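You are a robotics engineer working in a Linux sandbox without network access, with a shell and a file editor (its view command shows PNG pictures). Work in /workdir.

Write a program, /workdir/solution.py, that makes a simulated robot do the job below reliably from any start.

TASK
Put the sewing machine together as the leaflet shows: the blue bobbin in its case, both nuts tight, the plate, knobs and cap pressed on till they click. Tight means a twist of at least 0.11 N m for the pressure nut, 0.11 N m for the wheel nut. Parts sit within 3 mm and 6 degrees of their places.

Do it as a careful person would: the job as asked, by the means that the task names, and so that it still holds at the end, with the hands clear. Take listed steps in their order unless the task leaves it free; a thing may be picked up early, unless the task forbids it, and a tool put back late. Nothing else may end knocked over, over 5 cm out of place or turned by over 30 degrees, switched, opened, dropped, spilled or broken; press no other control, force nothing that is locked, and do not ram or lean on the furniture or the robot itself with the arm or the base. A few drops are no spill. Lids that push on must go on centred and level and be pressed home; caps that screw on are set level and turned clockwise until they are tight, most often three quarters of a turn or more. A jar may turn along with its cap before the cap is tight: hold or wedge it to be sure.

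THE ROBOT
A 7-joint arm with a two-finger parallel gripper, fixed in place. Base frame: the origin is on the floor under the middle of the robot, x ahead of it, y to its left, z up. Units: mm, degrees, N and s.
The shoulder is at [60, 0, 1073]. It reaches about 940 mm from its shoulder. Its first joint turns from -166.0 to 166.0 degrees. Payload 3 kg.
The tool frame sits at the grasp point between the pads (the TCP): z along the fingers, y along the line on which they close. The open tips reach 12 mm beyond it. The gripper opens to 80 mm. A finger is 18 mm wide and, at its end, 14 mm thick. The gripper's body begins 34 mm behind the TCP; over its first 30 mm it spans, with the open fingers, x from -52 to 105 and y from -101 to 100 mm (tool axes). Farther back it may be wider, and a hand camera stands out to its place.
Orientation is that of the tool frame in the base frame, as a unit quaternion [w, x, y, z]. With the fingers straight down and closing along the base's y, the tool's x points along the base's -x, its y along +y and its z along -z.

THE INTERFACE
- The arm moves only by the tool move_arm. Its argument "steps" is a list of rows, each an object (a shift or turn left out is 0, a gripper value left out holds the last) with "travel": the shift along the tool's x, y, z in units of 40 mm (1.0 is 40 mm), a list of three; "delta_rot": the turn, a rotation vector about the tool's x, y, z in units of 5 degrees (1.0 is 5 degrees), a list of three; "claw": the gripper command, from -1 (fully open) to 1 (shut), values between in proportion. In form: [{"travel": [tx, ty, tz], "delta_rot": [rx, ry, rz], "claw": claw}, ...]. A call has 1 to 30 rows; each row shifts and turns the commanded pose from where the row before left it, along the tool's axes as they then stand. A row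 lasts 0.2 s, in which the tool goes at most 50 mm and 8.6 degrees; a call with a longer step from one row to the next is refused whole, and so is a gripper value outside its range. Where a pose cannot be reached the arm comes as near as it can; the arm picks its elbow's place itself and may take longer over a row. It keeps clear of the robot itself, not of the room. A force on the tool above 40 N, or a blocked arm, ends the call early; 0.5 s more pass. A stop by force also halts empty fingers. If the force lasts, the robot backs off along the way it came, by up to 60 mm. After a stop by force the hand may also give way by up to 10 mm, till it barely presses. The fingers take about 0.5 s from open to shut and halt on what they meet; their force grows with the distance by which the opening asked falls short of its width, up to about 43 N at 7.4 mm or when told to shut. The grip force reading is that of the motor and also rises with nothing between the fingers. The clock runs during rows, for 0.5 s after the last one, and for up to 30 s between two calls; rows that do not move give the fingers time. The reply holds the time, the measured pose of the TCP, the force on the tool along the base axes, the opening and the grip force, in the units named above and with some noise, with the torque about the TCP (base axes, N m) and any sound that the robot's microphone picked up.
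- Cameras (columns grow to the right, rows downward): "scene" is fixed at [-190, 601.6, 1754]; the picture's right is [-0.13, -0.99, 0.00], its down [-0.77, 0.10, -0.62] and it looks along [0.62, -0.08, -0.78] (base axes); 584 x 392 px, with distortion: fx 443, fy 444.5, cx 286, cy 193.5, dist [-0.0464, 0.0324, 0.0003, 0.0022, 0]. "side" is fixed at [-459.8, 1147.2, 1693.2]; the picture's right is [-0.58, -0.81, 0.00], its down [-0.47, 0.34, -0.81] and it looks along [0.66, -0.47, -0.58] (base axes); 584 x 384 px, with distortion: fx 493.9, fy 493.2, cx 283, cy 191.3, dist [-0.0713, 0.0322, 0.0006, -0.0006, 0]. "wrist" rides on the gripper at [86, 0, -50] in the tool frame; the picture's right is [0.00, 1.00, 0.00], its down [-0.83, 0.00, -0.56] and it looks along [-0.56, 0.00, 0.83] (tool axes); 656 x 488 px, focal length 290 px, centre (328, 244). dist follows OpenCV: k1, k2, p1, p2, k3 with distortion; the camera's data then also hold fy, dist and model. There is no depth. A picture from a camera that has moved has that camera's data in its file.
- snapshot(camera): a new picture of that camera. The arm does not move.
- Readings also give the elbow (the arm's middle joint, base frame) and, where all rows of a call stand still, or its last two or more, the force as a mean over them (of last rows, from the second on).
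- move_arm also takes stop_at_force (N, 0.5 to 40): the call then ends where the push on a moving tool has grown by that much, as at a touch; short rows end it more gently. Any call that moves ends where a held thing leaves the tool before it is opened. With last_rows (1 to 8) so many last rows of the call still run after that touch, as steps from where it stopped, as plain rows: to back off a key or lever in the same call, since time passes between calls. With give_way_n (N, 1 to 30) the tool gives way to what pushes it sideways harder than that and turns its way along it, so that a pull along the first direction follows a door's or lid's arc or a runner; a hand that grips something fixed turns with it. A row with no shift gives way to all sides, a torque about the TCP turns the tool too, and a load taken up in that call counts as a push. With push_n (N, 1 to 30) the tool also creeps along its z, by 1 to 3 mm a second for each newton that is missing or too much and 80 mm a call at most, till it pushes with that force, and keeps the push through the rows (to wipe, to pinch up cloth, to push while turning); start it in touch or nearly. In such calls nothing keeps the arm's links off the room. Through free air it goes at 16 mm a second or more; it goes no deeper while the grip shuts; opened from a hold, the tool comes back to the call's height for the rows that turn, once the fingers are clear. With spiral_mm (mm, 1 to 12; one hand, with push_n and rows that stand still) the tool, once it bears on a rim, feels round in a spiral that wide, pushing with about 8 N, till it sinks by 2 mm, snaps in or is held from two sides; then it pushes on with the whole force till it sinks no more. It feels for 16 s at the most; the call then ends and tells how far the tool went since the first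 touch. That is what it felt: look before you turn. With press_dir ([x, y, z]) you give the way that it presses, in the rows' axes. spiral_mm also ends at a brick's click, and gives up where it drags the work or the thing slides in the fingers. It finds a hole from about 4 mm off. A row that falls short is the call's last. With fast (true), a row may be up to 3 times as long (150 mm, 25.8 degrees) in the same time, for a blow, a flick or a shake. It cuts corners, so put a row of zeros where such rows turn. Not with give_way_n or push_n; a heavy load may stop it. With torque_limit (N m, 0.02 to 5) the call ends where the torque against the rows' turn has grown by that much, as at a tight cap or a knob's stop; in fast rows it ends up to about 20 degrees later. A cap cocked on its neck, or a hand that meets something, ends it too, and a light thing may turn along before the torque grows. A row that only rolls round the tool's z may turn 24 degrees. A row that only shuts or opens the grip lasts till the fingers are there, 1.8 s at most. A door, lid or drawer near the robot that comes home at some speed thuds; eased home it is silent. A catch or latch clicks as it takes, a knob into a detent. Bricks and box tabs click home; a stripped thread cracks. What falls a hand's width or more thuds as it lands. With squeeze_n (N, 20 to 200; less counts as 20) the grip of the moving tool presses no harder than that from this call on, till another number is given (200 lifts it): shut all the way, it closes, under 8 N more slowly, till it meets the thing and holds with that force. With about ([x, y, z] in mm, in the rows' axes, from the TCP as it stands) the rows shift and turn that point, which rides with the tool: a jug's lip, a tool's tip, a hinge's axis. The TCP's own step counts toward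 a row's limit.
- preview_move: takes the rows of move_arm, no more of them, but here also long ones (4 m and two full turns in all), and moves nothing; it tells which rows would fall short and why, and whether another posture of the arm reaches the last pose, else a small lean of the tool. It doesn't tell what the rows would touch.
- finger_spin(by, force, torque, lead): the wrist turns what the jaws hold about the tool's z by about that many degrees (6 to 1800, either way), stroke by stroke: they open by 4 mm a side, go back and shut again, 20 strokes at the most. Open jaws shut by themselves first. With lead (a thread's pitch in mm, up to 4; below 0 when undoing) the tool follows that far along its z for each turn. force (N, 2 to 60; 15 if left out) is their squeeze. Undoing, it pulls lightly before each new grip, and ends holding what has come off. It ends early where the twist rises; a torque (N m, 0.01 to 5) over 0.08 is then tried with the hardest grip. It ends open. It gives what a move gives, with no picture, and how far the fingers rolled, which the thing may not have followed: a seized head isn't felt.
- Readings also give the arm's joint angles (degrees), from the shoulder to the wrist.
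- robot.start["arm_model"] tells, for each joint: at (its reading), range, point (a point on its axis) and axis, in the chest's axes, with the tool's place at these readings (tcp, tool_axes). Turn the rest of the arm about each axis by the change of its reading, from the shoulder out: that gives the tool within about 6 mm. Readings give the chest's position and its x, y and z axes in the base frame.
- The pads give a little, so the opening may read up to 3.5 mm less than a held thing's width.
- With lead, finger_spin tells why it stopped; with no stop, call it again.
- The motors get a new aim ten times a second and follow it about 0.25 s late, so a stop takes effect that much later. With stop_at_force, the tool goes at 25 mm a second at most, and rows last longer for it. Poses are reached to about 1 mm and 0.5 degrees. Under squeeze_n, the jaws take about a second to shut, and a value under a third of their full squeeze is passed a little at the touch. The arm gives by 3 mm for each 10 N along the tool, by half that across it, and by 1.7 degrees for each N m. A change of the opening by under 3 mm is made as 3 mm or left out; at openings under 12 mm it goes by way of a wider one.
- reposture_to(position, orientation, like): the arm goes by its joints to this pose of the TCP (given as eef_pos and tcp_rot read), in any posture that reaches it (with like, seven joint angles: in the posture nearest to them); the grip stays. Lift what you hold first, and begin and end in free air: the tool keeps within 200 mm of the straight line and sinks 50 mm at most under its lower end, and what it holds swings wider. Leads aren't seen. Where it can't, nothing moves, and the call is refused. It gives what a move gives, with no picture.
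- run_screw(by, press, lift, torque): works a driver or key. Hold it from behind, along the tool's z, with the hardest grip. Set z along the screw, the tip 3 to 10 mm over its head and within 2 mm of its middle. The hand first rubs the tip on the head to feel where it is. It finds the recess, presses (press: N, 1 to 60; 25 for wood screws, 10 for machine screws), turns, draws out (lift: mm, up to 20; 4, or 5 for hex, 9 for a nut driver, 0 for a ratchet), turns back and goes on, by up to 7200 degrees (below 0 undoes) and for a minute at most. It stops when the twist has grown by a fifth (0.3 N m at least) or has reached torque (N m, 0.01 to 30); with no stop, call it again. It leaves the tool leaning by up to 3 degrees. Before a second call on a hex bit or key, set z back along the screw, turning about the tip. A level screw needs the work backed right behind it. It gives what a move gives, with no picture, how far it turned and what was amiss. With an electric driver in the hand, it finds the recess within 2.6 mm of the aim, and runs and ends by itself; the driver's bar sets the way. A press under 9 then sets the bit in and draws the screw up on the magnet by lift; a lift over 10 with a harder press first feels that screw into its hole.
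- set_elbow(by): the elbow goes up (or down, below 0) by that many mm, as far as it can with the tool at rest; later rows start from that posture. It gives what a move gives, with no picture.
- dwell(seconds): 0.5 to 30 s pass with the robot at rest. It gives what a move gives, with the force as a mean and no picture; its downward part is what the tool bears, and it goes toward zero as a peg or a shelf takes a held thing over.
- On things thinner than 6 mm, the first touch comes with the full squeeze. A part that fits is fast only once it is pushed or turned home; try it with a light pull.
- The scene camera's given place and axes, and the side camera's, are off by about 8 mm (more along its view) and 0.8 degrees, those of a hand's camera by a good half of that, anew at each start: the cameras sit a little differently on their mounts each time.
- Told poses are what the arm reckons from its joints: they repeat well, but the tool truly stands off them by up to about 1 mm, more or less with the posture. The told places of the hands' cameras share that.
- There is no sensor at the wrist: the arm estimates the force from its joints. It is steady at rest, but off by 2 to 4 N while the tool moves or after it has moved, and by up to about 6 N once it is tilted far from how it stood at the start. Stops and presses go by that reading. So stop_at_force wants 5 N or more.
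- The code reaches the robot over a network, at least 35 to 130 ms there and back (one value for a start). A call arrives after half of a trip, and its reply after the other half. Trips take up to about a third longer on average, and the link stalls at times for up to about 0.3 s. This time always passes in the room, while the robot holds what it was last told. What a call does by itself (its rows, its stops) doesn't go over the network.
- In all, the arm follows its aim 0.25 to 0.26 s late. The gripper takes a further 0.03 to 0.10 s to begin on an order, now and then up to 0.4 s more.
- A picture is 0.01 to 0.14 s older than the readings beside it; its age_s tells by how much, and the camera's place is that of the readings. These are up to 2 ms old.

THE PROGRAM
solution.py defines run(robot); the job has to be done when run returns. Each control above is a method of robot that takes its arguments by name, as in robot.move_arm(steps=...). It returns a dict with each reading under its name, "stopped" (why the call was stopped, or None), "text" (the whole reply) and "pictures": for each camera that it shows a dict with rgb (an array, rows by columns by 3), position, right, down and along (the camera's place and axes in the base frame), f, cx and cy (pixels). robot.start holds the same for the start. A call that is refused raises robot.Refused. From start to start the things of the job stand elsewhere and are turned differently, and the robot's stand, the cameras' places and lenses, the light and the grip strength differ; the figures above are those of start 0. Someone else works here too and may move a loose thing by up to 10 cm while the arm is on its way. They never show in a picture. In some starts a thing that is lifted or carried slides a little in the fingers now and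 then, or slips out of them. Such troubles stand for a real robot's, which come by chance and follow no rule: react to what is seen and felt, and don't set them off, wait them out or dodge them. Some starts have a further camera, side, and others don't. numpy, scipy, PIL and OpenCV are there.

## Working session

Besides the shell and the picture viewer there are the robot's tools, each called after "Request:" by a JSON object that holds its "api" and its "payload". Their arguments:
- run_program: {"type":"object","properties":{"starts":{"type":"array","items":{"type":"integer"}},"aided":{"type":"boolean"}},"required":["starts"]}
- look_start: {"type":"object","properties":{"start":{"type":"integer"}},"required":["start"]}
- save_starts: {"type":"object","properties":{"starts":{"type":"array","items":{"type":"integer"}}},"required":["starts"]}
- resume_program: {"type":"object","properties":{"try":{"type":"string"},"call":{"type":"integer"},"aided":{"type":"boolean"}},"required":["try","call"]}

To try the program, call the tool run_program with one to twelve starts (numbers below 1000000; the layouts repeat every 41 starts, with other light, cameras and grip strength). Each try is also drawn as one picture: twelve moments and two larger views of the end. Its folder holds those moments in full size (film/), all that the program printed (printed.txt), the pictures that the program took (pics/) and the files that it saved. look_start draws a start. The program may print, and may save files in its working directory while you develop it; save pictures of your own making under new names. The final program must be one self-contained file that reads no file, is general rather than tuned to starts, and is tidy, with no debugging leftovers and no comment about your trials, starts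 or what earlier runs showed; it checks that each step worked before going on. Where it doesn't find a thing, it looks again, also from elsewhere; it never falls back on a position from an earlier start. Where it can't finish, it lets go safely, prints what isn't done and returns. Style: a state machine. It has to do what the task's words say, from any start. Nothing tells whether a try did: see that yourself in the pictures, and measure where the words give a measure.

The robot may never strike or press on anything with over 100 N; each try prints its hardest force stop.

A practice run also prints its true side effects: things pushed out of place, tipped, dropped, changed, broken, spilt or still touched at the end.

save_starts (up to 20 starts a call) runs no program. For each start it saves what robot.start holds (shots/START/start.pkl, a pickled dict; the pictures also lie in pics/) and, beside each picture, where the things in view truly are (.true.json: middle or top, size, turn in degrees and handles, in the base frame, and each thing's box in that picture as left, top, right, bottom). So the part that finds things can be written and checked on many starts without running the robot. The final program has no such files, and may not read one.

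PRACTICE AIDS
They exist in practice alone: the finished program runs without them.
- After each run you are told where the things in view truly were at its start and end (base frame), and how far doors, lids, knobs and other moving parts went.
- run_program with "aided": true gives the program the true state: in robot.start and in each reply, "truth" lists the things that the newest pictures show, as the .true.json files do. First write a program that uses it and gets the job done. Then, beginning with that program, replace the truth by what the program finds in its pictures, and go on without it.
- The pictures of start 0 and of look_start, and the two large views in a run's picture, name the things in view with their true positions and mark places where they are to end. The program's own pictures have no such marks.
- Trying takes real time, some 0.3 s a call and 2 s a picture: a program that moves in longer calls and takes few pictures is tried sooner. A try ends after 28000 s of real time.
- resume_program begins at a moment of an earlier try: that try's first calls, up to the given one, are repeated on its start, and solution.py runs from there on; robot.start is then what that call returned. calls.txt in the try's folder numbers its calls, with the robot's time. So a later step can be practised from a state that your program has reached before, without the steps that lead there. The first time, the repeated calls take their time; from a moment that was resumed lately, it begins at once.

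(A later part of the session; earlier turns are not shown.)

```bash
cd /workdir; cat src/c_kin.py src/d_arm.py
```

```text
# ---------------------------------------------------------------- kinematics and clearance

def shell(x0, x1, y0, y1, z0, z1, radius):
    """Balls (x, y, z, radius) that line the inside of a box."""
    spans = [np.linspace(a + radius, b - radius, int(np.ceil((b - a - 2 * radius) / (2.2 * radius))) + 1)
             for a, b in ((x0, x1), (y0, y1), (z0, z1))]
    points = lattice(*spans)
    outer = ((points == points.min(0)) | (points == points.max(0))).any(1)
    return np.column_stack([points[outer], np.full(outer.sum(), radius)])


HAND = np.vstack([
    shell(-19, 19, -101, 101, -51, -37, 7),
    shell(-29, 29, -102, 102, -60, -43, 8),
    shell(-35, 35, -104, 104, -126, -51, 14),
    shell(-53, -26, -17, 17, -100, -44, 6),      # block opposite the camera
    shell(78, 108, -19, 19, -88, -51, 7),        # camera
    shell(28, 88, -16, 16, -112, -72, 14),       # its bracket
])
FINGER = np.vstack([shell(-9, 9, 0, 14, -8, 12, 3), shell(-10, 10, 0, 20, -22, -6, 4), shell(-10, 10, 0, 26, -36, -20, 5)])
# Link, middle (from the shoulder, with all joints at zero) and radius.
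ARM = np.array([
    (3, 0, 0, 100, 60), (3, 0, 0, 170, 60), (3, 0, 0, 240, 60),
    (3, 82.5, -55, 316, 60), (3, 82.5, 0, 316, 60), (3, 82.5, 55, 316, 60),
    (5, 0, 0, 390, 60), (5, 0, 0, 440, 60), (5, 0, 0, 490, 60), (5, 0, 25, 540, 52),
    (5, 0, 60, 580, 45), (5, 0, 80, 620, 40), (5, 0, 85, 660, 42), (5, 0, 70, 700, 58),
    (6, 0, 0, 700, 56), (6, -45, 0, 700, 52), (6, -88, 0, 680, 52), (6, -88, 0, 730, 50),
    (7, -88, 0, 772, 50), (7, -88, 0, 790, 47),
])


def fingers(opening):
    one = FINGER + (0, opening / 2, 0, 0)
    return np.vstack([one, one * (1, -1, 1, 1)])


def gap(points, radii, obstacles):
    """The least distance from each set of balls (sets x balls x 3) to the obstacles, up to 60 mm."""
    points = points.astype(np.float32)
    low, high = points.min(1) - radii.max() - 60, points.max(1) + radii.max() + 60
    least = np.full(len(points), 60.0)
    for solid in obstacles:
        near = ((low < solid.middle + solid.reach) & (high > solid.middle - solid.reach)).all(1)
        if near.any():
            least[near] = np.minimum(least[near], (solid.distance(points[near]) - radii).min(1))
    return least


def tool_gap(tools, balls, obstacles):
    """The same for balls that ride with the tool, at each of its poses."""
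    points = balls[:, :3] @ tools[:, :3, :3].transpose(0, 2, 1) + tools[:, None, :3, 3]
    return gap(points, balls[:, 3], obstacles)


class Kinematics:
    """The arm model, for many postures at once, in the frame that `origin` gives in the base."""

    def __init__(self, start, origin):
        model = start["arm_model"]
        chest = inv(origin) @ pose(start["chest position"], square(np.array(start["chest axes"]).T))
        self.low, self.high = np.array(model["range"]).T
        self.points = carry(chest, model["point"])
        self.axes = unit(model["axis"]) @ chest[:3, :3].T
        at_zero = self.links(-np.array([model["at"]]))[0]
        self.tool = at_zero[7] @ chest @ pose(model["tcp"], square(np.array(model["tool_axes"]).T))
        self.points = np.array([carry(T, p) for T, p in zip(at_zero, self.points)])
        self.axes = np.array([T[:3, :3] @ a for T, a in zip(at_zero, self.axes)])
        self.shoulder = self.points[0]
        self.ahead = chest[:3, :3]
        self.balls = ARM[:, 1:4] @ self.ahead.T + self.shoulder

    def links(self, q):
        """How far each link is displaced by these joint angles."""
        K = np.cross(np.eye(3), self.axes[:, None])
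        angle = np.radians(q)[..., None, None]
        steps = np.zeros((len(q), 7, 4, 4))
        steps[..., :3, :3] = np.eye(3) + np.sin(angle) * K + (1 - np.cos(angle)) * (K @ K)
        steps[..., :3, 3] = self.points - (steps[..., :3, :3] @ self.points[..., None])[..., 0]
        steps[..., 3, 3] = 1
        links = [np.tile(np.eye(4), (len(q), 1, 1))]
        for j in range(7):
            links.append(links[-1] @ steps[:, j])
        return np.stack(links, 1)

    def forward(self, q):
        return self.links(np.atleast_2d(q))[:, 7] @ self.tool

    def jacobian(self, q):
        links = self.links(q)
        tools = links[:, 7] @ self.tool
        axes = (links[:, :7, :3, :3] @ self.axes[..., None])[..., 0]
        points = (links[:, :7, :3, :3] @ self.points[..., None])[..., 0] + links[:, :7, :3, 3]
        columns = np.concatenate([np.cross(axes, tools[:, None, :3, 3] - points), 200 * axes], -1)
        return tools, columns.transpose(0, 2, 1)

    def strain(self, q):
        """How awkward a posture is: near the joints' ends, stretched, or with the elbow aside."""
        near = np.maximum(25 - np.minimum(q - self.low, self.high - q), 0) / 12
        stretched = np.maximum(55 - q[..., 3], 0) / 15
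        return (near ** 2).sum(-1) + stretched ** 2 + (q[..., 2] / 70) ** 2 + (q[..., 4] / 160) ** 2

    def solve(self, goals, q, rounds=20, relax=0):
        """Joint angles for the goals, from the seeds q; the first `relax` rounds also ease the posture."""
        q = np.array(q, float)
        low, high = self.low + 4, self.high - 4
        low[3] = 28
        for n in range(rounds + 1):
            tools, J = self.jacobian(q)
            twist = np.radians(turn_of(goals[:, :3, :3] @ tools[:, :3, :3].transpose(0, 2, 1)))
            miss = np.column_stack([goals[:, :3, 3] - tools[:, :3, 3], 200 * twist])
            size = norm(miss, axis=1)
            if n == rounds or (n >= relax and size.max() < 0.05):
                return q, size < 0.5
            miss *= np.minimum(1, 120 / (size + 1e-9))[:, None]
            ease = np.zeros_like(q)
            if n < relax:
                slope = self.strain(q[:, None] + np.eye(7)) - self.strain(q[:, None] - np.eye(7))
                ease = np.radians(np.clip(-120 * slope, -6, 6))
            free = np.ones_like(q)
            for _ in range(2):
                Jf = J * free[:, None]
                rest = miss[..., None] - Jf @ ease[..., None]
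                Jt = Jf.transpose(0, 2, 1)
                step = np.degrees((Jt @ np.linalg.solve(Jf @ Jt + 60 * np.eye(6), rest))[..., 0] + ease * free)
                free = free * ~(((q <= low) & (step < 0)) | ((q >= high) & (step > 0)))
            q = np.clip(q + step * free, low, high)

    def postures(self, goals):
        """Easy postures for the goals: which goal each one reaches, and its joint angles."""
        local = (goals[:, :3, 3] - 200 * goals[:, :3, 2] - self.shoulder) @ self.ahead
        bearing = np.degrees(np.arctan2(local[:, 1], local[:, 0]))
        seeds = np.array([(-0.7 * j3, 15, j3, 100, j5, 100, j7) for j3, j5 in ((0, 0), (35, -70), (-35, 70))
                          for j7 in (-150, -45, 60)], float)
        index = np.repeat(np.arange(len(goals)), len(seeds))
        q = np.tile(seeds, (len(goals), 1))
        q[:, 0] += bearing[index]
        q, reached = self.solve(goals[index], q, rounds=36, relax=24)
        index, q = index[reached], q[reached]
        _, distinct = np.unique(np.column_stack([index, np.round(q / 25)]), axis=0, return_index=True)
        return index[distinct], q[distinct]

    def arm_gap(self, q, obstacles):
        links = self.links(q)[:, ARM[:, 0].astype(int)]
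        points = (links[..., :3, :3] @ self.balls[..., None])[..., 0] + links[..., :3, 3]
        return gap(points, ARM[:, 4], obstacles)

    def follow(self, tracks, obstacles):
        """For tracks of tool poses (tracks x poses): which can be gone through, from what posture, at what cost."""
        index, first = self.postures(tracks[:, -1])
        if not len(index):
            return index, first, np.zeros(0)
        q, cost, good = first, np.zeros(len(index)), np.ones(len(index), bool)
        for k in reversed(range(tracks.shape[1])):
            before = q
            q, reached = self.solve(tracks[index, k], q)
            room = self.arm_gap(q, obstacles)
            good &= reached & (room > 12) & (np.abs(q - before).max(1) < 45)
            cost = np.maximum(cost, self.strain(q) + (np.maximum(45 - room, 0) / 15) ** 2)
        return index[good], q[good], cost[good]


# ---------------------------------------------------------------- the arm

class Arm:
    """Moves the arm, keeps track of the pose it was told, and steers round the obstacles."""

    def __init__(self, robot):
        self.robot = robot
        self.reading = robot.start
        self.origin = np.eye(4)
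        self.kinematics = Kinematics(robot.start, self.origin)
        self.aim = self.tool
        self.load = np.zeros((0, 4))
        self.dice = np.random.default_rng(0)

    def work_in(self, origin):
        self.aim = inv(origin) @ self.origin @ self.aim
        self.origin = origin
        self.kinematics = Kinematics(self.robot.start, origin)

    @property
    def tool(self):
        w, x, y, z = self.reading["tcp_rot"]
        return inv(self.origin) @ pose(self.reading["eef_pos"], Rotation.from_quat([x, y, z, w]).as_matrix())

    @property
    def joints(self):
        return np.array(self.reading["joint angles"])

    @property
    def opening(self):
        return self.reading["grip_width"]

    @property
    def force(self):
        return np.array(self.reading["ft_force"]) @ self.origin[:3, :3]

    @property
    def torque(self):
        return np.array(self.reading["ft_torque"]) @ self.origin[:3, :3]

    def send(self, rows, **options):
        self.reading = self.robot.move_arm(steps=rows, **options)
        return self.reading["stopped"]

    def glide(self, *goals, pace=20.0, swing=6.0, **options):
        """Go through the poses in straight lines, by `pace` mm a row; tells why it stopped, if it did."""
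        stations = [self.aim]
        for goal in goals:
            start = stations[-1]
            whole = inv(start) @ goal
            count = int(np.ceil(max(norm(whole[:3, 3]) / pace, norm(turn_of(whole)) / swing, 1e-6)))
            stations += [between(start, goal, k / count) for k in range(1, count + 1)]
        for first in range(0, len(stations) - 1, 30):
            leg = np.array(stations[first:first + 31])
            steps = inv(leg[:-1]) @ leg[1:]
            rows = [{"travel": (step[:3, 3] / 40).tolist(), "delta_rot": (turn_of(step) / 5).tolist()} for step in steps]
            stopped = self.send(rows, **options)
            self.aim = self.nearest_on(leg) if stopped else leg[-1]
            if stopped:
                return stopped
        return None

    def nearest_on(self, stations):
        """A stopped call leaves the commanded pose on its line, as far along as the tool got."""
        line = np.array([between(a, b, share) for a, b in zip(stations, stations[1:]) for share in np.linspace(0, 1, 21)])
        off = inv(line) @ self.tool
        distance = np.hypot(norm(off[:, :3, 3], axis=1), norm(turn_of(off), axis=1))
        return line[distance.argmin()] if distance.min() < 3 else self.tool

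    def open_to(self, width):
        self.send([{"claw": float(np.clip(1 - width / 40, -1, 1))}])

    def shut(self, squeeze=200):
        self.send([{"claw": 1.0}, {}], squeeze_n=squeeze)

    def gaps(self, q, obstacles):
        """How much room the arm, the hand and its load have in each posture."""
        tools = self.kinematics.forward(q)
        balls = np.vstack([HAND, fingers(self.opening), self.load])
        stand = rod(self.kinematics.shoulder - Z * 1000, self.kinematics.shoulder + Z * 90, 110)
        return np.minimum(self.kinematics.arm_gap(q, obstacles), tool_gap(tools, balls, obstacles + [stand]))

    def route(self, end, obstacles):
        """Postures that lead to `end` on straight lines in joint space, with room to spare."""
        start = self.joints
        ends = np.array([start, end])
        places, room = self.kinematics.forward(ends)[:, :3, 3], self.gaps(ends, obstacles)

        def clear(a, b):
            q = np.linspace(a, b, int(np.abs((b - a) * (1, 1, 1, 1, 0.5, 0.5, 0.3)).max() / 2.5) + 3)
            away = norm(self.kinematics.forward(q)[:, None, :3, 3] - places, axis=2)
            wanted = np.minimum((np.minimum(room * 0.7, room - 1) + away * 0.15).min(1), 35)
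            return all((self.gaps(q[k::4], obstacles) >= wanted[k::4]).all() for k in (2, 0, 1, 3) if k < len(q))

        if clear(start, end):
            return [end]
        lift = np.array([0, -1, 0, -0.3, 0, 0, 0])
        for spread in np.linspace(0, 30, 200):
            noise = self.dice.normal(0, spread, (2, 7)) * (0.6, 0.5, 0.5, 0.6, 1, 1, 1)
            share = self.dice.uniform(0, 0.35, 2)
            vias = [start + (end - start) * share[0], end + (start - end) * share[1]] + noise
            vias = np.clip(vias + lift * self.dice.uniform(5, 15 + spread, (2, 1)),
                           self.kinematics.low + 12, self.kinematics.high - 12)
            if clear(start, vias[0]) and clear(vias[1], end) and clear(*vias):
                return [*vias, end]
        raise Trouble("no free way for the arm")

    def travel(self, goal, q, obstacles):
        """Go to the pose `goal` in the posture q."""
        here = self.joints
        for corner in self.route(q, obstacles):
            count = int(np.ceil(np.abs((corner - here) / (40, 30, 40, 40, 60, 60, 150)).max() + 1e-6))
            for station in np.linspace(here, corner, count + 1)[1:]:
                self.reposture(goal if np.allclose(station, q) else self.kinematics.forward(station)[0], station)
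            here = corner

    def reposture(self, goal, q):
        in_base = self.origin @ goal
        x, y, z, w = Rotation.from_matrix(in_base[:3, :3]).as_quat().tolist()
        try:
            self.reading = self.robot.reposture_to(position=in_base[:3, 3].tolist(), orientation=[w, x, y, z],
                                                   like=q.tolist())
            stopped = self.reading["stopped"]
            self.aim = self.tool if stopped else goal
        except self.robot.Refused:
            stopped = self.glide(*self.kinematics.forward(np.linspace(self.joints, q, 7)[1:-1]), goal, pace=35)
        if stopped:
            raise Trouble(f"the arm was stopped on its way: {stopped}")
```

```bash
cd /workdir; cat src/i_plan.py
```

```text
# ---------------------------------------------------------------- planning grips

HOVER = 55.0        # over a grip on the table
STANDOFF = 40.0     # from where a part meets the machine
SLACK = 14.0        # by which the fingers open wider than a part
STROKES = (45, 30, 20)  # to either side, of a leaning hand that turns a nut
YAWS = np.arange(0, 360, 15)
ODD_GRIPS = [(lean, tilt) for tilt in (0, 8, -8, 15, -15) for lean in (0, 15, 30, 45, 55)]


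@dataclass
class Way:
    """Tool poses to go through; the arm travels to the first one in the posture `joints`."""
    cost: float
    track: np.ndarray
    joints: np.ndarray


@dataclass
class Grip:
    way: Way
    hold: np.ndarray    # the part in the tool's frame
    width: float
    direct: bool        # whether the part can be mounted from this grip


def is_axial(hold):
    """Whether a part is held along the tool's z."""
    return hold[2, 2] < -0.99


class Planner:
    """Knows where the parts are, and finds ways for the arm among them."""

    def __init__(self, arm):
        self.arm = arm
        self.loose = {}
        self.mounted = []

    def solids(self, but=None, margin=0):
        poses = {**self.loose, **{part: part.seat for part in self.mounted}}
        return [solid for part, T in poses.items() if part is not but for solid in solids_of(part, T, margin)]

    def obstacles(self, but=None):
        return MACHINE + ROOM + self.solids(but)

    def best_way(self, tracks, balls, obstacles, least=3.0, extra=0.0):
        """The easiest of the tracks (tracks x poses) on which the balls keep `least` from the obstacles, or None."""
        tracks = np.array(tracks)
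        room = np.min([np.minimum(tool_gap(tools, balls, obstacles), tool_gap(tools, HAND, [TABLE]))
                       for tools in tracks.swapaxes(0, 1)], 0)
        free = np.flatnonzero(room > least)
        if not len(free):
            return None
        index, q, cost = self.arm.kinematics.follow(tracks[free], obstacles + [TABLE])
        if not len(index):
            return None
        index = free[index]
        cost = cost + (np.maximum(15 - room[index], 0) / 6) ** 2 + np.broadcast_to(extra, len(tracks))[index]
        cost += (np.abs(q - self.arm.joints) * (1, 1, 1, 1, 0.6, 0.6, 0.3)).max(1) / 150
        return Way(cost.min(), tracks[index[cost.argmin()]], q[cost.argmin()])

    def table_way(self, T, hold, width, yaws, obstacles):
        """Down to a part that stands at T, or is to stand there."""
        tracks = [[pose(Z * height) @ T @ turn(Z * yaw) @ inv(hold) for height in (HOVER, 25, 0)] for yaw in yaws]
        return self.best_way(tracks, np.vstack([HAND, fingers(width + SLACK)]), obstacles)

    def seat_way(self, part, hold):
        """Along a part's axis to its seat."""
        stations = [(part.entry + STANDOFF, 0), (part.entry, 0), (part.rest if part.fixing == "drop" else 0, 0)]
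        strokes = (0,)
        if part.fixing == "screw" and not is_axial(hold):
            strokes = STROKES
            stations += [(0, share) for share in (-0.5, -1, -0.5, 0, 0.5, 1)]
        yaws = (180,) if part in (CASE, BLUE_BOBBIN, PLATE) else YAWS
        tracks = [[part.seat @ pose(Z * height) @ turn(Z * (yaw + share * stroke)) @ inv(hold) for height, share in stations]
                  for stroke in strokes for yaw in yaws]
        return self.best_way(tracks, HAND, self.obstacles(part), extra=np.repeat(np.arange(len(strokes)) * 1.5, len(yaws)))

    def direct_grip(self, part, T, obstacles):
        """The best grip from which a part at T can be mounted, or None."""
        best, least = None, np.inf
        for rank, lean in enumerate(part.leans):
            hold = inv(grip_pose(part, lean))
            mount = rank < least and self.seat_way(part, hold)
            way = mount and self.table_way(T, hold, part.width, (0, 180) if part is PLATE else YAWS, obstacles)
            if way and way.cost + mount.cost + rank < least:
                best, least = Grip(way, hold, part.width, True), way.cost + mount.cost + rank
        return best

    def odd_grip(self, part, T, obstacles):
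        """A grip by which a part at T can at least be taken to a handier place, or None."""
        yaws = (0, 180) if part is PLATE else YAWS
        takes = [(part.width, 0)] + [(HANDLE_THICKNESS, 90)] * (part is PLATE)
        best, least = None, np.inf
        for rank, (lean, tilt) in enumerate(ODD_GRIPS):
            for width, offset in takes:
                grip = turn(Z * offset) @ grip_pose(part, lean, tilt)
                way = rank / 2 < least and self.table_way(T, inv(grip), width, yaws, obstacles)
                if way and way.cost + rank / 2 < least:
                    squared = turn(Z * offset) @ grip_pose(part, lean, tilt, squared=True)
                    best, least = Grip(way, inv(squared), width, False), way.cost + rank / 2
        return best

    def shut_in_by_wheel(self):
        """The loose parts that will be hard to get at once the wheel is on."""
        wheel = solids_of(WHEEL, WHEEL.seat) + solids_of(WHEEL_NUT, WHEEL_NUT.seat)
        return [part for part, T in self.loose.items() if part is not WHEEL and norm(T[:2, 3] - WHEEL.seat[:2, 3]) < 260
                and not self.direct_grip(part, T, MACHINE + ROOM + wheel)]

    def handy_place(self, part, hold, width):
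        """A way to set a held part down where it can be taken for mounting."""
        obstacles = self.obstacles(part)
        later = obstacles + solids_of(WHEEL, WHEEL.seat) * (PARTS.index(part) > PARTS.index(WHEEL))
        spots = lattice(np.arange(-420, 421, 20), np.arange(TABLE_FRONT + 35 + part.radius, 1, 15), (10,))
        room = np.min([solid.distance(spots) for solid in obstacles], 0) - part.radius
        away = norm((spots - self.arm.kinematics.shoulder)[:, :2], axis=1)
        score = np.where(room > 20, np.minimum(room, 70) - np.abs(away - 500) / 6, -np.inf)
        for _ in range(14):
            if np.isfinite(score.max()):
                spot = spots[score.argmax()] * (1, 1, 0)
                score[norm(spots - spot, axis=1) < 55] = -np.inf
                for yaws in [(yaw, yaw + 180) for yaw in range(0, 180, 30)] if part is PLATE else [YAWS]:
                    way = self.table_way(pose(spot), hold, width, yaws, obstacles)
                    if way and self.direct_grip(part, way.track[-1] @ hold, later):
                        return way
        raise Trouble("there is no free place to set it down")
```

```bash
cd /workdir; cat src/j_job.py
```

```text
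# ---------------------------------------------------------------- the job

# Where the camera stands, what it looks at, and which way is up in its picture.
OVERVIEW = (0, -120, 540), (0, -30, 0), (0, -1, 0)
FRONT_LEFT = (-110, -230, 330), (-30, -20, 60), (0, 1, 0)
FRONT_RIGHT = (130, -230, 330), (40, -20, 60), (0, 1, 0)
SURVEY = (
    ((-190, -110, 420), (-170, -30, 0), (-1, -0.3, 0)),
    FRONT_LEFT,
    FRONT_RIGHT,
    ((220, -100, 420), (190, -20, 0), (1, -0.3, 0)),
    ((30, -10, 440), (10, -20, 0), (0, 1, 0)),
    ((20, -200, 340), (20, -60, 55), (0, -1, 0)),
)
TOUCH = 8.0         # N, clear of the noise in the force reading
PRESS = 33.0        # N, at most, to make a part click
TIGHT = 0.17        # N m, with a margin over what the task asks
SETBACKS = 7        # for one part, before the job is given up
TWIST_STOP = "twist"


class Job:
    """The state machine: each state is a method that returns the next state, or None at the end."""

    def __init__(self, robot):
        self.robot = robot
        self.arm = Arm(robot)
        self.lens = Lens(robot.start["pictures"]["wrist"], self.arm.tool)
        self.plan = Planner(self.arm)
        self.part = None        # the part being worked on
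        self.grip = None
        self.hold = None        # its pose in the tool's frame, while it hangs in the fingers
        self.way = None         # to its seat
        self.refuge = None      # a free pose to back off to, while the hand is close to something
        self.setbacks = Counter()

    def run(self):
        state = self.find_machine
        while state:
            try:
                state = state()
            except (Trouble, self.robot.Refused) as trouble:
                state = self.after_setback(trouble)

    def after_setback(self, trouble):
        print(f"{self.part.name if self.part else 'machine'}: {trouble}")
        self.setbacks[self.part] += 1
        if self.setbacks[self.part] > SETBACKS + 3:
            return self.report
        return self.give_up if self.setbacks[self.part] > SETBACKS else self.back_off

    # ------------------------------------------------------------ senses and small moves

    @property
    def to_do(self):
        return [part for part in PARTS if part not in self.plan.mounted]

    @property
    def screens(self):
        return SCREENS + self.plan.solids(but=self.part)

    def holding(self):
        return self.hold is not None and -4 < self.arm.opening - self.grip.width < 2

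    def keep_hold(self):
        if not self.holding():
            raise Trouble("it is not in the fingers")

    def snap(self):
        self.arm.send([{}])
        picture = self.robot.snapshot(camera="wrist")["pictures"]["wrist"]
        return self.lens.settle(View(picture, np.array(self.arm.reading["eef_pos"]), self.arm.opening), self.arm.origin)

    def travel(self, way):
        self.arm.travel(way.track[0], way.joints, self.plan.obstacles() + [TABLE])

    def look(self, eye, target, up):
        """A view from this outlook, or None if the camera cannot get there."""
        rolls = np.array([0, 20, -20, 45, -45, 90, -90, 180])
        ahead = unit(np.subtract(target, eye))
        tracks = [[self.lens.tool_for(eye, target, carry(turn(ahead * roll), up))] for roll in rolls]
        way = self.plan.best_way(tracks, np.vstack([HAND, fingers(80)]), self.plan.obstacles(), 20, np.abs(rolls) / 12)
        if not way:
            return None
        self.travel(way)
        return self.snap()

    def slide(self, *goals, **options):
        """A move on which nothing should be met."""
        stopped = self.arm.glide(*goals, **options)
        if stopped:
            raise Trouble(f"a move was stopped: {stopped}")

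    def feel(self, goal):
        """Move on until something is really touched; one stop by force may be noise."""
        for _ in range(5):
            before = self.arm.tool[:3, 3]
            stopped = self.arm.glide(goal, pace=2, stop_at_force=TOUCH)
            if not stopped or norm(self.arm.tool[:3, 3] - before) < 1.2:
                return

    def height(self):
        """How far the held part is over its seat."""
        return (inv(self.part.seat) @ self.arm.tool @ self.hold)[2, 3]

    def over_seat(self, height, angle=0.0):
        """The tool pose that has the held part on its axis, that high and turned by that angle."""
        heading = (inv(self.part.seat) @ self.way.track[0])[:2, 1]
        yaw = np.degrees(np.arctan2(-heading[0], heading[1]))
        return self.part.seat @ pose((*self.offset, height)) @ turn(Z * (yaw + angle)) @ inv(self.hold)

    def let_go(self, room=8):
        self.arm.open_to(self.grip.width + room)
        self.hold = None
        self.arm.load = np.zeros((0, 4))

    def retreat(self):
        if self.refuge is not None:
            self.slide(self.refuge, pace=10)
            self.refuge = None

    def forget_the_moved(self, view):
        """Drop from the map the loose parts whose places the view shows bare."""
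        for part, T in list(self.plan.loose.items()):
            points = carry(T, CIRCLE * min(part.radius, 25) * 0.6 + Z * 2)
            odd = oddness([view], points, SCREENS + self.plan.solids(but=part))
            if (odd < 0.5).mean() > 0.7:
                del self.plan.loose[part]

    # ------------------------------------------------------------ states: finding things

    def find_machine(self):
        pictures = self.robot.start["pictures"].values()
        shoulder = carry(self.arm.origin, self.arm.kinematics.shoulder)
        score, origin = max((spot_machine(View(picture), shoulder) for picture in pictures), key=lambda spot: spot[0])
        if score < 0.4:
            raise Trouble("it is not seen")
        self.arm.work_in(origin)
        return self.survey

    def survey(self):
        views = [self.look(*OVERVIEW)]
        shoulder = carry(self.arm.origin, self.arm.kinematics.shoulder)
        score, origin = spot_machine(self.lens.settle(views[0], np.eye(4)), shoulder)
        if score < 0.4:
            raise Trouble("it is not where it seemed to be")
        self.arm.work_in(calibrate(views, self.lens, origin))
        views += filter(None, (self.look(*outlook) for outlook in SURVEY))
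        self.arm.work_in(calibrate(views, self.lens, self.arm.origin))
        self.plan.loose = find_parts(views, self.to_do, SCREENS + self.plan.solids())
        return self.search

    def search(self):
        """Look for the parts that are not on the map, first near the last place of work."""
        near = self.arm.tool[:3, 3] * (1, 1, 0)
        toward = unit((self.arm.kinematics.shoulder - near) * (1, 1, 0))
        outlooks = [(near + carry(turn(Z * angle), toward) * 90 + Z * 330, near, -toward) for angle in (0, 70, -70)]
        for outlook in (*outlooks, *SURVEY, OVERVIEW):
            if len(self.plan.loose) == len(self.to_do):
                break
            view = self.look(*outlook)
            if view:
                self.forget_the_moved(view)
                missing = [part for part in self.to_do if part not in self.plan.loose]
                self.plan.loose.update(find_parts([view], missing, SCREENS + self.plan.solids(margin=5)))
        return self.choose

    def choose(self):
        """The next part of the leaflet, and the grip to take it by."""
        if not self.to_do:
            return self.finish
        self.part = self.to_do[0]
        if self.part not in self.plan.loose:
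            raise Trouble("it is not found")
        for part in self.plan.shut_in_by_wheel() if self.part is WHEEL else ():
            self.grip = self.plan.odd_grip(part, self.plan.loose[part], self.plan.obstacles(part))
            if self.grip and self.setbacks[part] < SETBACKS / 2:
                self.part = part
                return self.approach
        T, obstacles = self.plan.loose[self.part], self.plan.obstacles(self.part)
        self.grip = self.plan.direct_grip(self.part, T, obstacles) or self.plan.odd_grip(self.part, T, obstacles)
        if not self.grip:
            raise Trouble("the hand cannot get at it")
        return self.approach

    # ------------------------------------------------------------ states: taking a part

    def approach(self):
        self.travel(self.grip.way)
        self.arm.open_to(self.grip.width + SLACK)
        view, expected = self.snap(), self.plan.loose[self.part]
        T, sure = examine([view], self.part, expected, 7, self.screens)
        self.forget_the_moved(view)
        if sure < 0.27 or self.part not in self.plan.loose:
            self.plan.loose.pop(self.part, None)
            raise Trouble("it is no longer where it was")
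        self.plan.loose[self.part] = T
        self.grip.way.track = T @ inv(expected) @ self.grip.way.track
        return self.grasp

    def grasp(self):
        self.refuge, above, goal = self.grip.way.track
        self.slide(above, pace=15)
        self.arm.glide(goal, pace=5, stop_at_force=TOUCH + 2)
        if self.arm.tool[2, 3] > goal[2, 3] + 2:
            self.feel(goal)
        if self.arm.tool[2, 3] > goal[2, 3] + 2:
            del self.plan.loose[self.part]
            raise Trouble("the fingers met something on their way down")
        if examine([self.snap()], self.part, self.plan.loose.pop(self.part), 3, self.screens)[1] < 0.22:
            raise Trouble("it is not between the fingers")
        self.arm.shut()
        self.hold = self.grip.hold
        self.keep_hold()
        self.arm.load = np.array([[*carry(self.hold, Z * self.part.height / 2), np.hypot(self.part.radius, self.part.height / 2)]])
        return self.lift

    def lift(self):
        self.slide(pose(Z * 15) @ self.arm.aim, pace=5)
        self.retreat()
        self.keep_hold()
        return self.bring if self.grip.direct else self.set_down

    def set_down(self):
        """Stand the held part on a free place from which it is easy to take."""
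        way = self.plan.handy_place(self.part, self.hold, self.grip.width)
        self.travel(way)
        self.keep_hold()
        self.refuge, above, goal = way.track
        self.slide(between(above, goal, 0.6), pace=10)
        self.feel(pose(Z * -4) @ goal)
        self.keep_hold()
        self.let_go(SLACK)
        self.plan.loose[self.part] = goal @ self.grip.hold
        self.retreat()
        return self.choose

    # ------------------------------------------------------------ states: mounting it

    def bring(self):
        self.way = self.plan.seat_way(self.part, self.hold)
        if not self.way:
            raise Trouble("the hand cannot bring it to its place")
        self.travel(self.way)
        self.keep_hold()
        self.offset = np.zeros(2)
        return self.insert

    def insert(self):
        part = self.part
        self.check_hold()
        self.refuge = self.over_seat(part.entry + STANDOFF)
        self.slide(self.over_seat(part.entry + 7), pace=12)
        goal = part.rest if part.fixing == "drop" else part.rest - 5
        self.feel(self.over_seat(goal))
        self.keep_hold()
        if self.height() > part.rest + 3:
            self.feel_for_hole()
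            self.feel(self.over_seat(goal))
            self.keep_hold()
        if self.height() > part.rest + 3:
            raise Trouble(f"it stops {self.height() - part.rest:.0f} mm short")
        return {"click": self.press, "screw": self.screw}.get(part.fixing, self.release)

    def check_hold(self):
        view = self.snap()
        T, score = fit_outline([view], self.part, view.tool @ self.hold, (3, 1, 3, 0, 4, 0))
        self.seen_hold = inv(view.tool) @ T, score

    def feel_for_hole(self):
        along = -self.part.seat[:3, 2] @ self.arm.tool[:3, :3]
        self.arm.send([{}] * 3, push_n=10, spiral_mm=4, press_dir=along.tolist())
        self.arm.aim = self.arm.tool
        self.offset = (inv(self.part.seat) @ self.arm.tool @ self.hold)[:2, 3]

    def press(self):
        for depth in range(2, 15, 2):
            stopped = self.arm.glide(self.over_seat(self.part.rest - depth), pace=1, stop_at_force=PRESS)
            if "snap" in str(self.arm.reading.get("heard")):
                self.slide(self.over_seat(self.height()), pace=2)
                return self.release
            if stopped:
                break
        raise Trouble("it does not click")

    def screw(self):
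        return self.spin if is_axial(self.hold) else self.stroke

    def spin(self):
        """Run the nut down with the wrist, till the twist asked for is met twice over."""
        pitch, height, rolled, posture = PITCHES[self.part], self.height(), 0.0, self.arm.joints
        self.slide(self.over_seat(height - 0.7), pace=1)
        poses = [self.over_seat(height * share) for share in (1, 0)]
        self.hold = None
        for _ in range(12):
            self.arm.reading = reply = self.robot.finger_spin(by=540, force=15, torque=TIGHT, lead=pitch)
            rolled += reply["fingers rolled"]
            self.arm.reposture(between(*poses, min(rolled / 360 * pitch / height, 1)), posture)
            if TWIST_STOP in str(reply["stopped"]) and reply["fingers rolled"] < 12:
                print(f"{self.part.name}: tight after {rolled / 360:.1f} turns")
                return self.release
        raise Trouble("it does not come tight")

    def stroke(self):
        """Turn the nut by swinging a leaning hand round its axis, till the fingers slip on it under the twist."""
        pitch, height, axis = PITCHES[self.part], self.height() - 0.7, self.part.seat[:3, 2]
        swing = norm(turn_of(inv(self.way.track[2]) @ self.way.track[-1]))
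        angle, posture, twists = 0.0, None, []
        self.slide(self.over_seat(height), pace=1)
        for count in range(int((self.part.rest / pitch + 4) * 180 / swing)):
            readings = []
            for end in np.linspace(angle, -swing, 4)[1:]:
                helix = [self.over_seat(max(height + (a - angle) / 360 * pitch, -0.3), a) for a in np.linspace(angle, end, 5)[1:]]
                self.slide(*helix, swing=8)
                height, angle = height + (end - angle) / 360 * pitch, end
                arm = (self.arm.tool[:3, 3] - self.part.seat[:3, 3]) / 1000
                readings.append((self.arm.torque + np.cross(arm, self.arm.force)) @ axis)
            twists.append(np.mean(readings))
            self.twists = twists, readings
            self.arm.open_to(self.part.width + 8)
            twist = np.mean(twists[-4:]) - np.mean(twists[:15])
            if height < 0 and twist > TIGHT:
                print(f"{self.part.name}: tight at about {twist:.2f} N m")
                return self.release
            self.slide(*[self.over_seat(max(height, -0.3), a) for a in np.linspace(-swing, swing, 13)[1:]], swing=8)
            angle, posture = swing, self.arm.joints if posture is None else posture
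            self.arm.reposture(self.over_seat(max(height, -0.3), angle), posture)
            self.arm.shut(24)
            self.keep_hold()
        raise Trouble("it does not come tight")

    def release(self):
        self.let_go(5 if self.part.fixing == "drop" else 8)
        self.refuge = pose(self.part.seat[:3, 2] * (self.part.entry + STANDOFF)) @ self.arm.aim
        self.retreat()
        return self.verify

    def verify(self):
        """See that the part sits in its place, and whether the machine has shifted."""
        part = self.part
        self.plan.mounted.append(part)
        views = [self.snap()]
        self.arm.open_to(60)
        views.append(self.look(*(FRONT_LEFT if part.seat[0, 3] < 50 else FRONT_RIGHT)))
        shift = machine_in(views[-1])
        if shift is not None and norm(carry(shift, DIAMONDS) - DIAMONDS, axis=1).max() > 1:
            self.plan.loose = {other: inv(shift) @ T for other, T in self.plan.loose.items()}
            self.arm.work_in(self.arm.origin @ shift)
            views = [self.lens.settle(view, self.arm.origin) for view in views]
        self.forget_the_moved(views[-1])
        T, score = fit_outline(views, part, part.seat, (1, 1, 7, 0, 0, 0))
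        self.seen_seat = (inv(part.seat) @ T)[:3, 3], score, shift
        if score < 0.3 or abs((inv(part.seat) @ T)[2, 3]) > 3:
            self.plan.mounted.remove(part)
            raise Trouble("it is not seen in its place")
        print(f"{part.name}: in place")
        return self.search

    # ------------------------------------------------------------ states: setbacks and the end

    def back_off(self):
        if self.holding():
            self.retreat()
            return self.set_down
        if self.hold is not None and self.arm.opening > 3:
            self.let_go()
        self.hold, self.arm.load = None, np.zeros((0, 4))
        self.retreat()
        return self.search if self.part else self.find_machine

    def give_up(self):
        return self.report

    def finish(self):
        self.look(*OVERVIEW)
        return self.report

    def report(self):
        print("Not done: " + ", ".join(part.name for part in self.to_do) if self.to_do else "The machine is put together.")


def run(robot):
    Job(robot).run()
```

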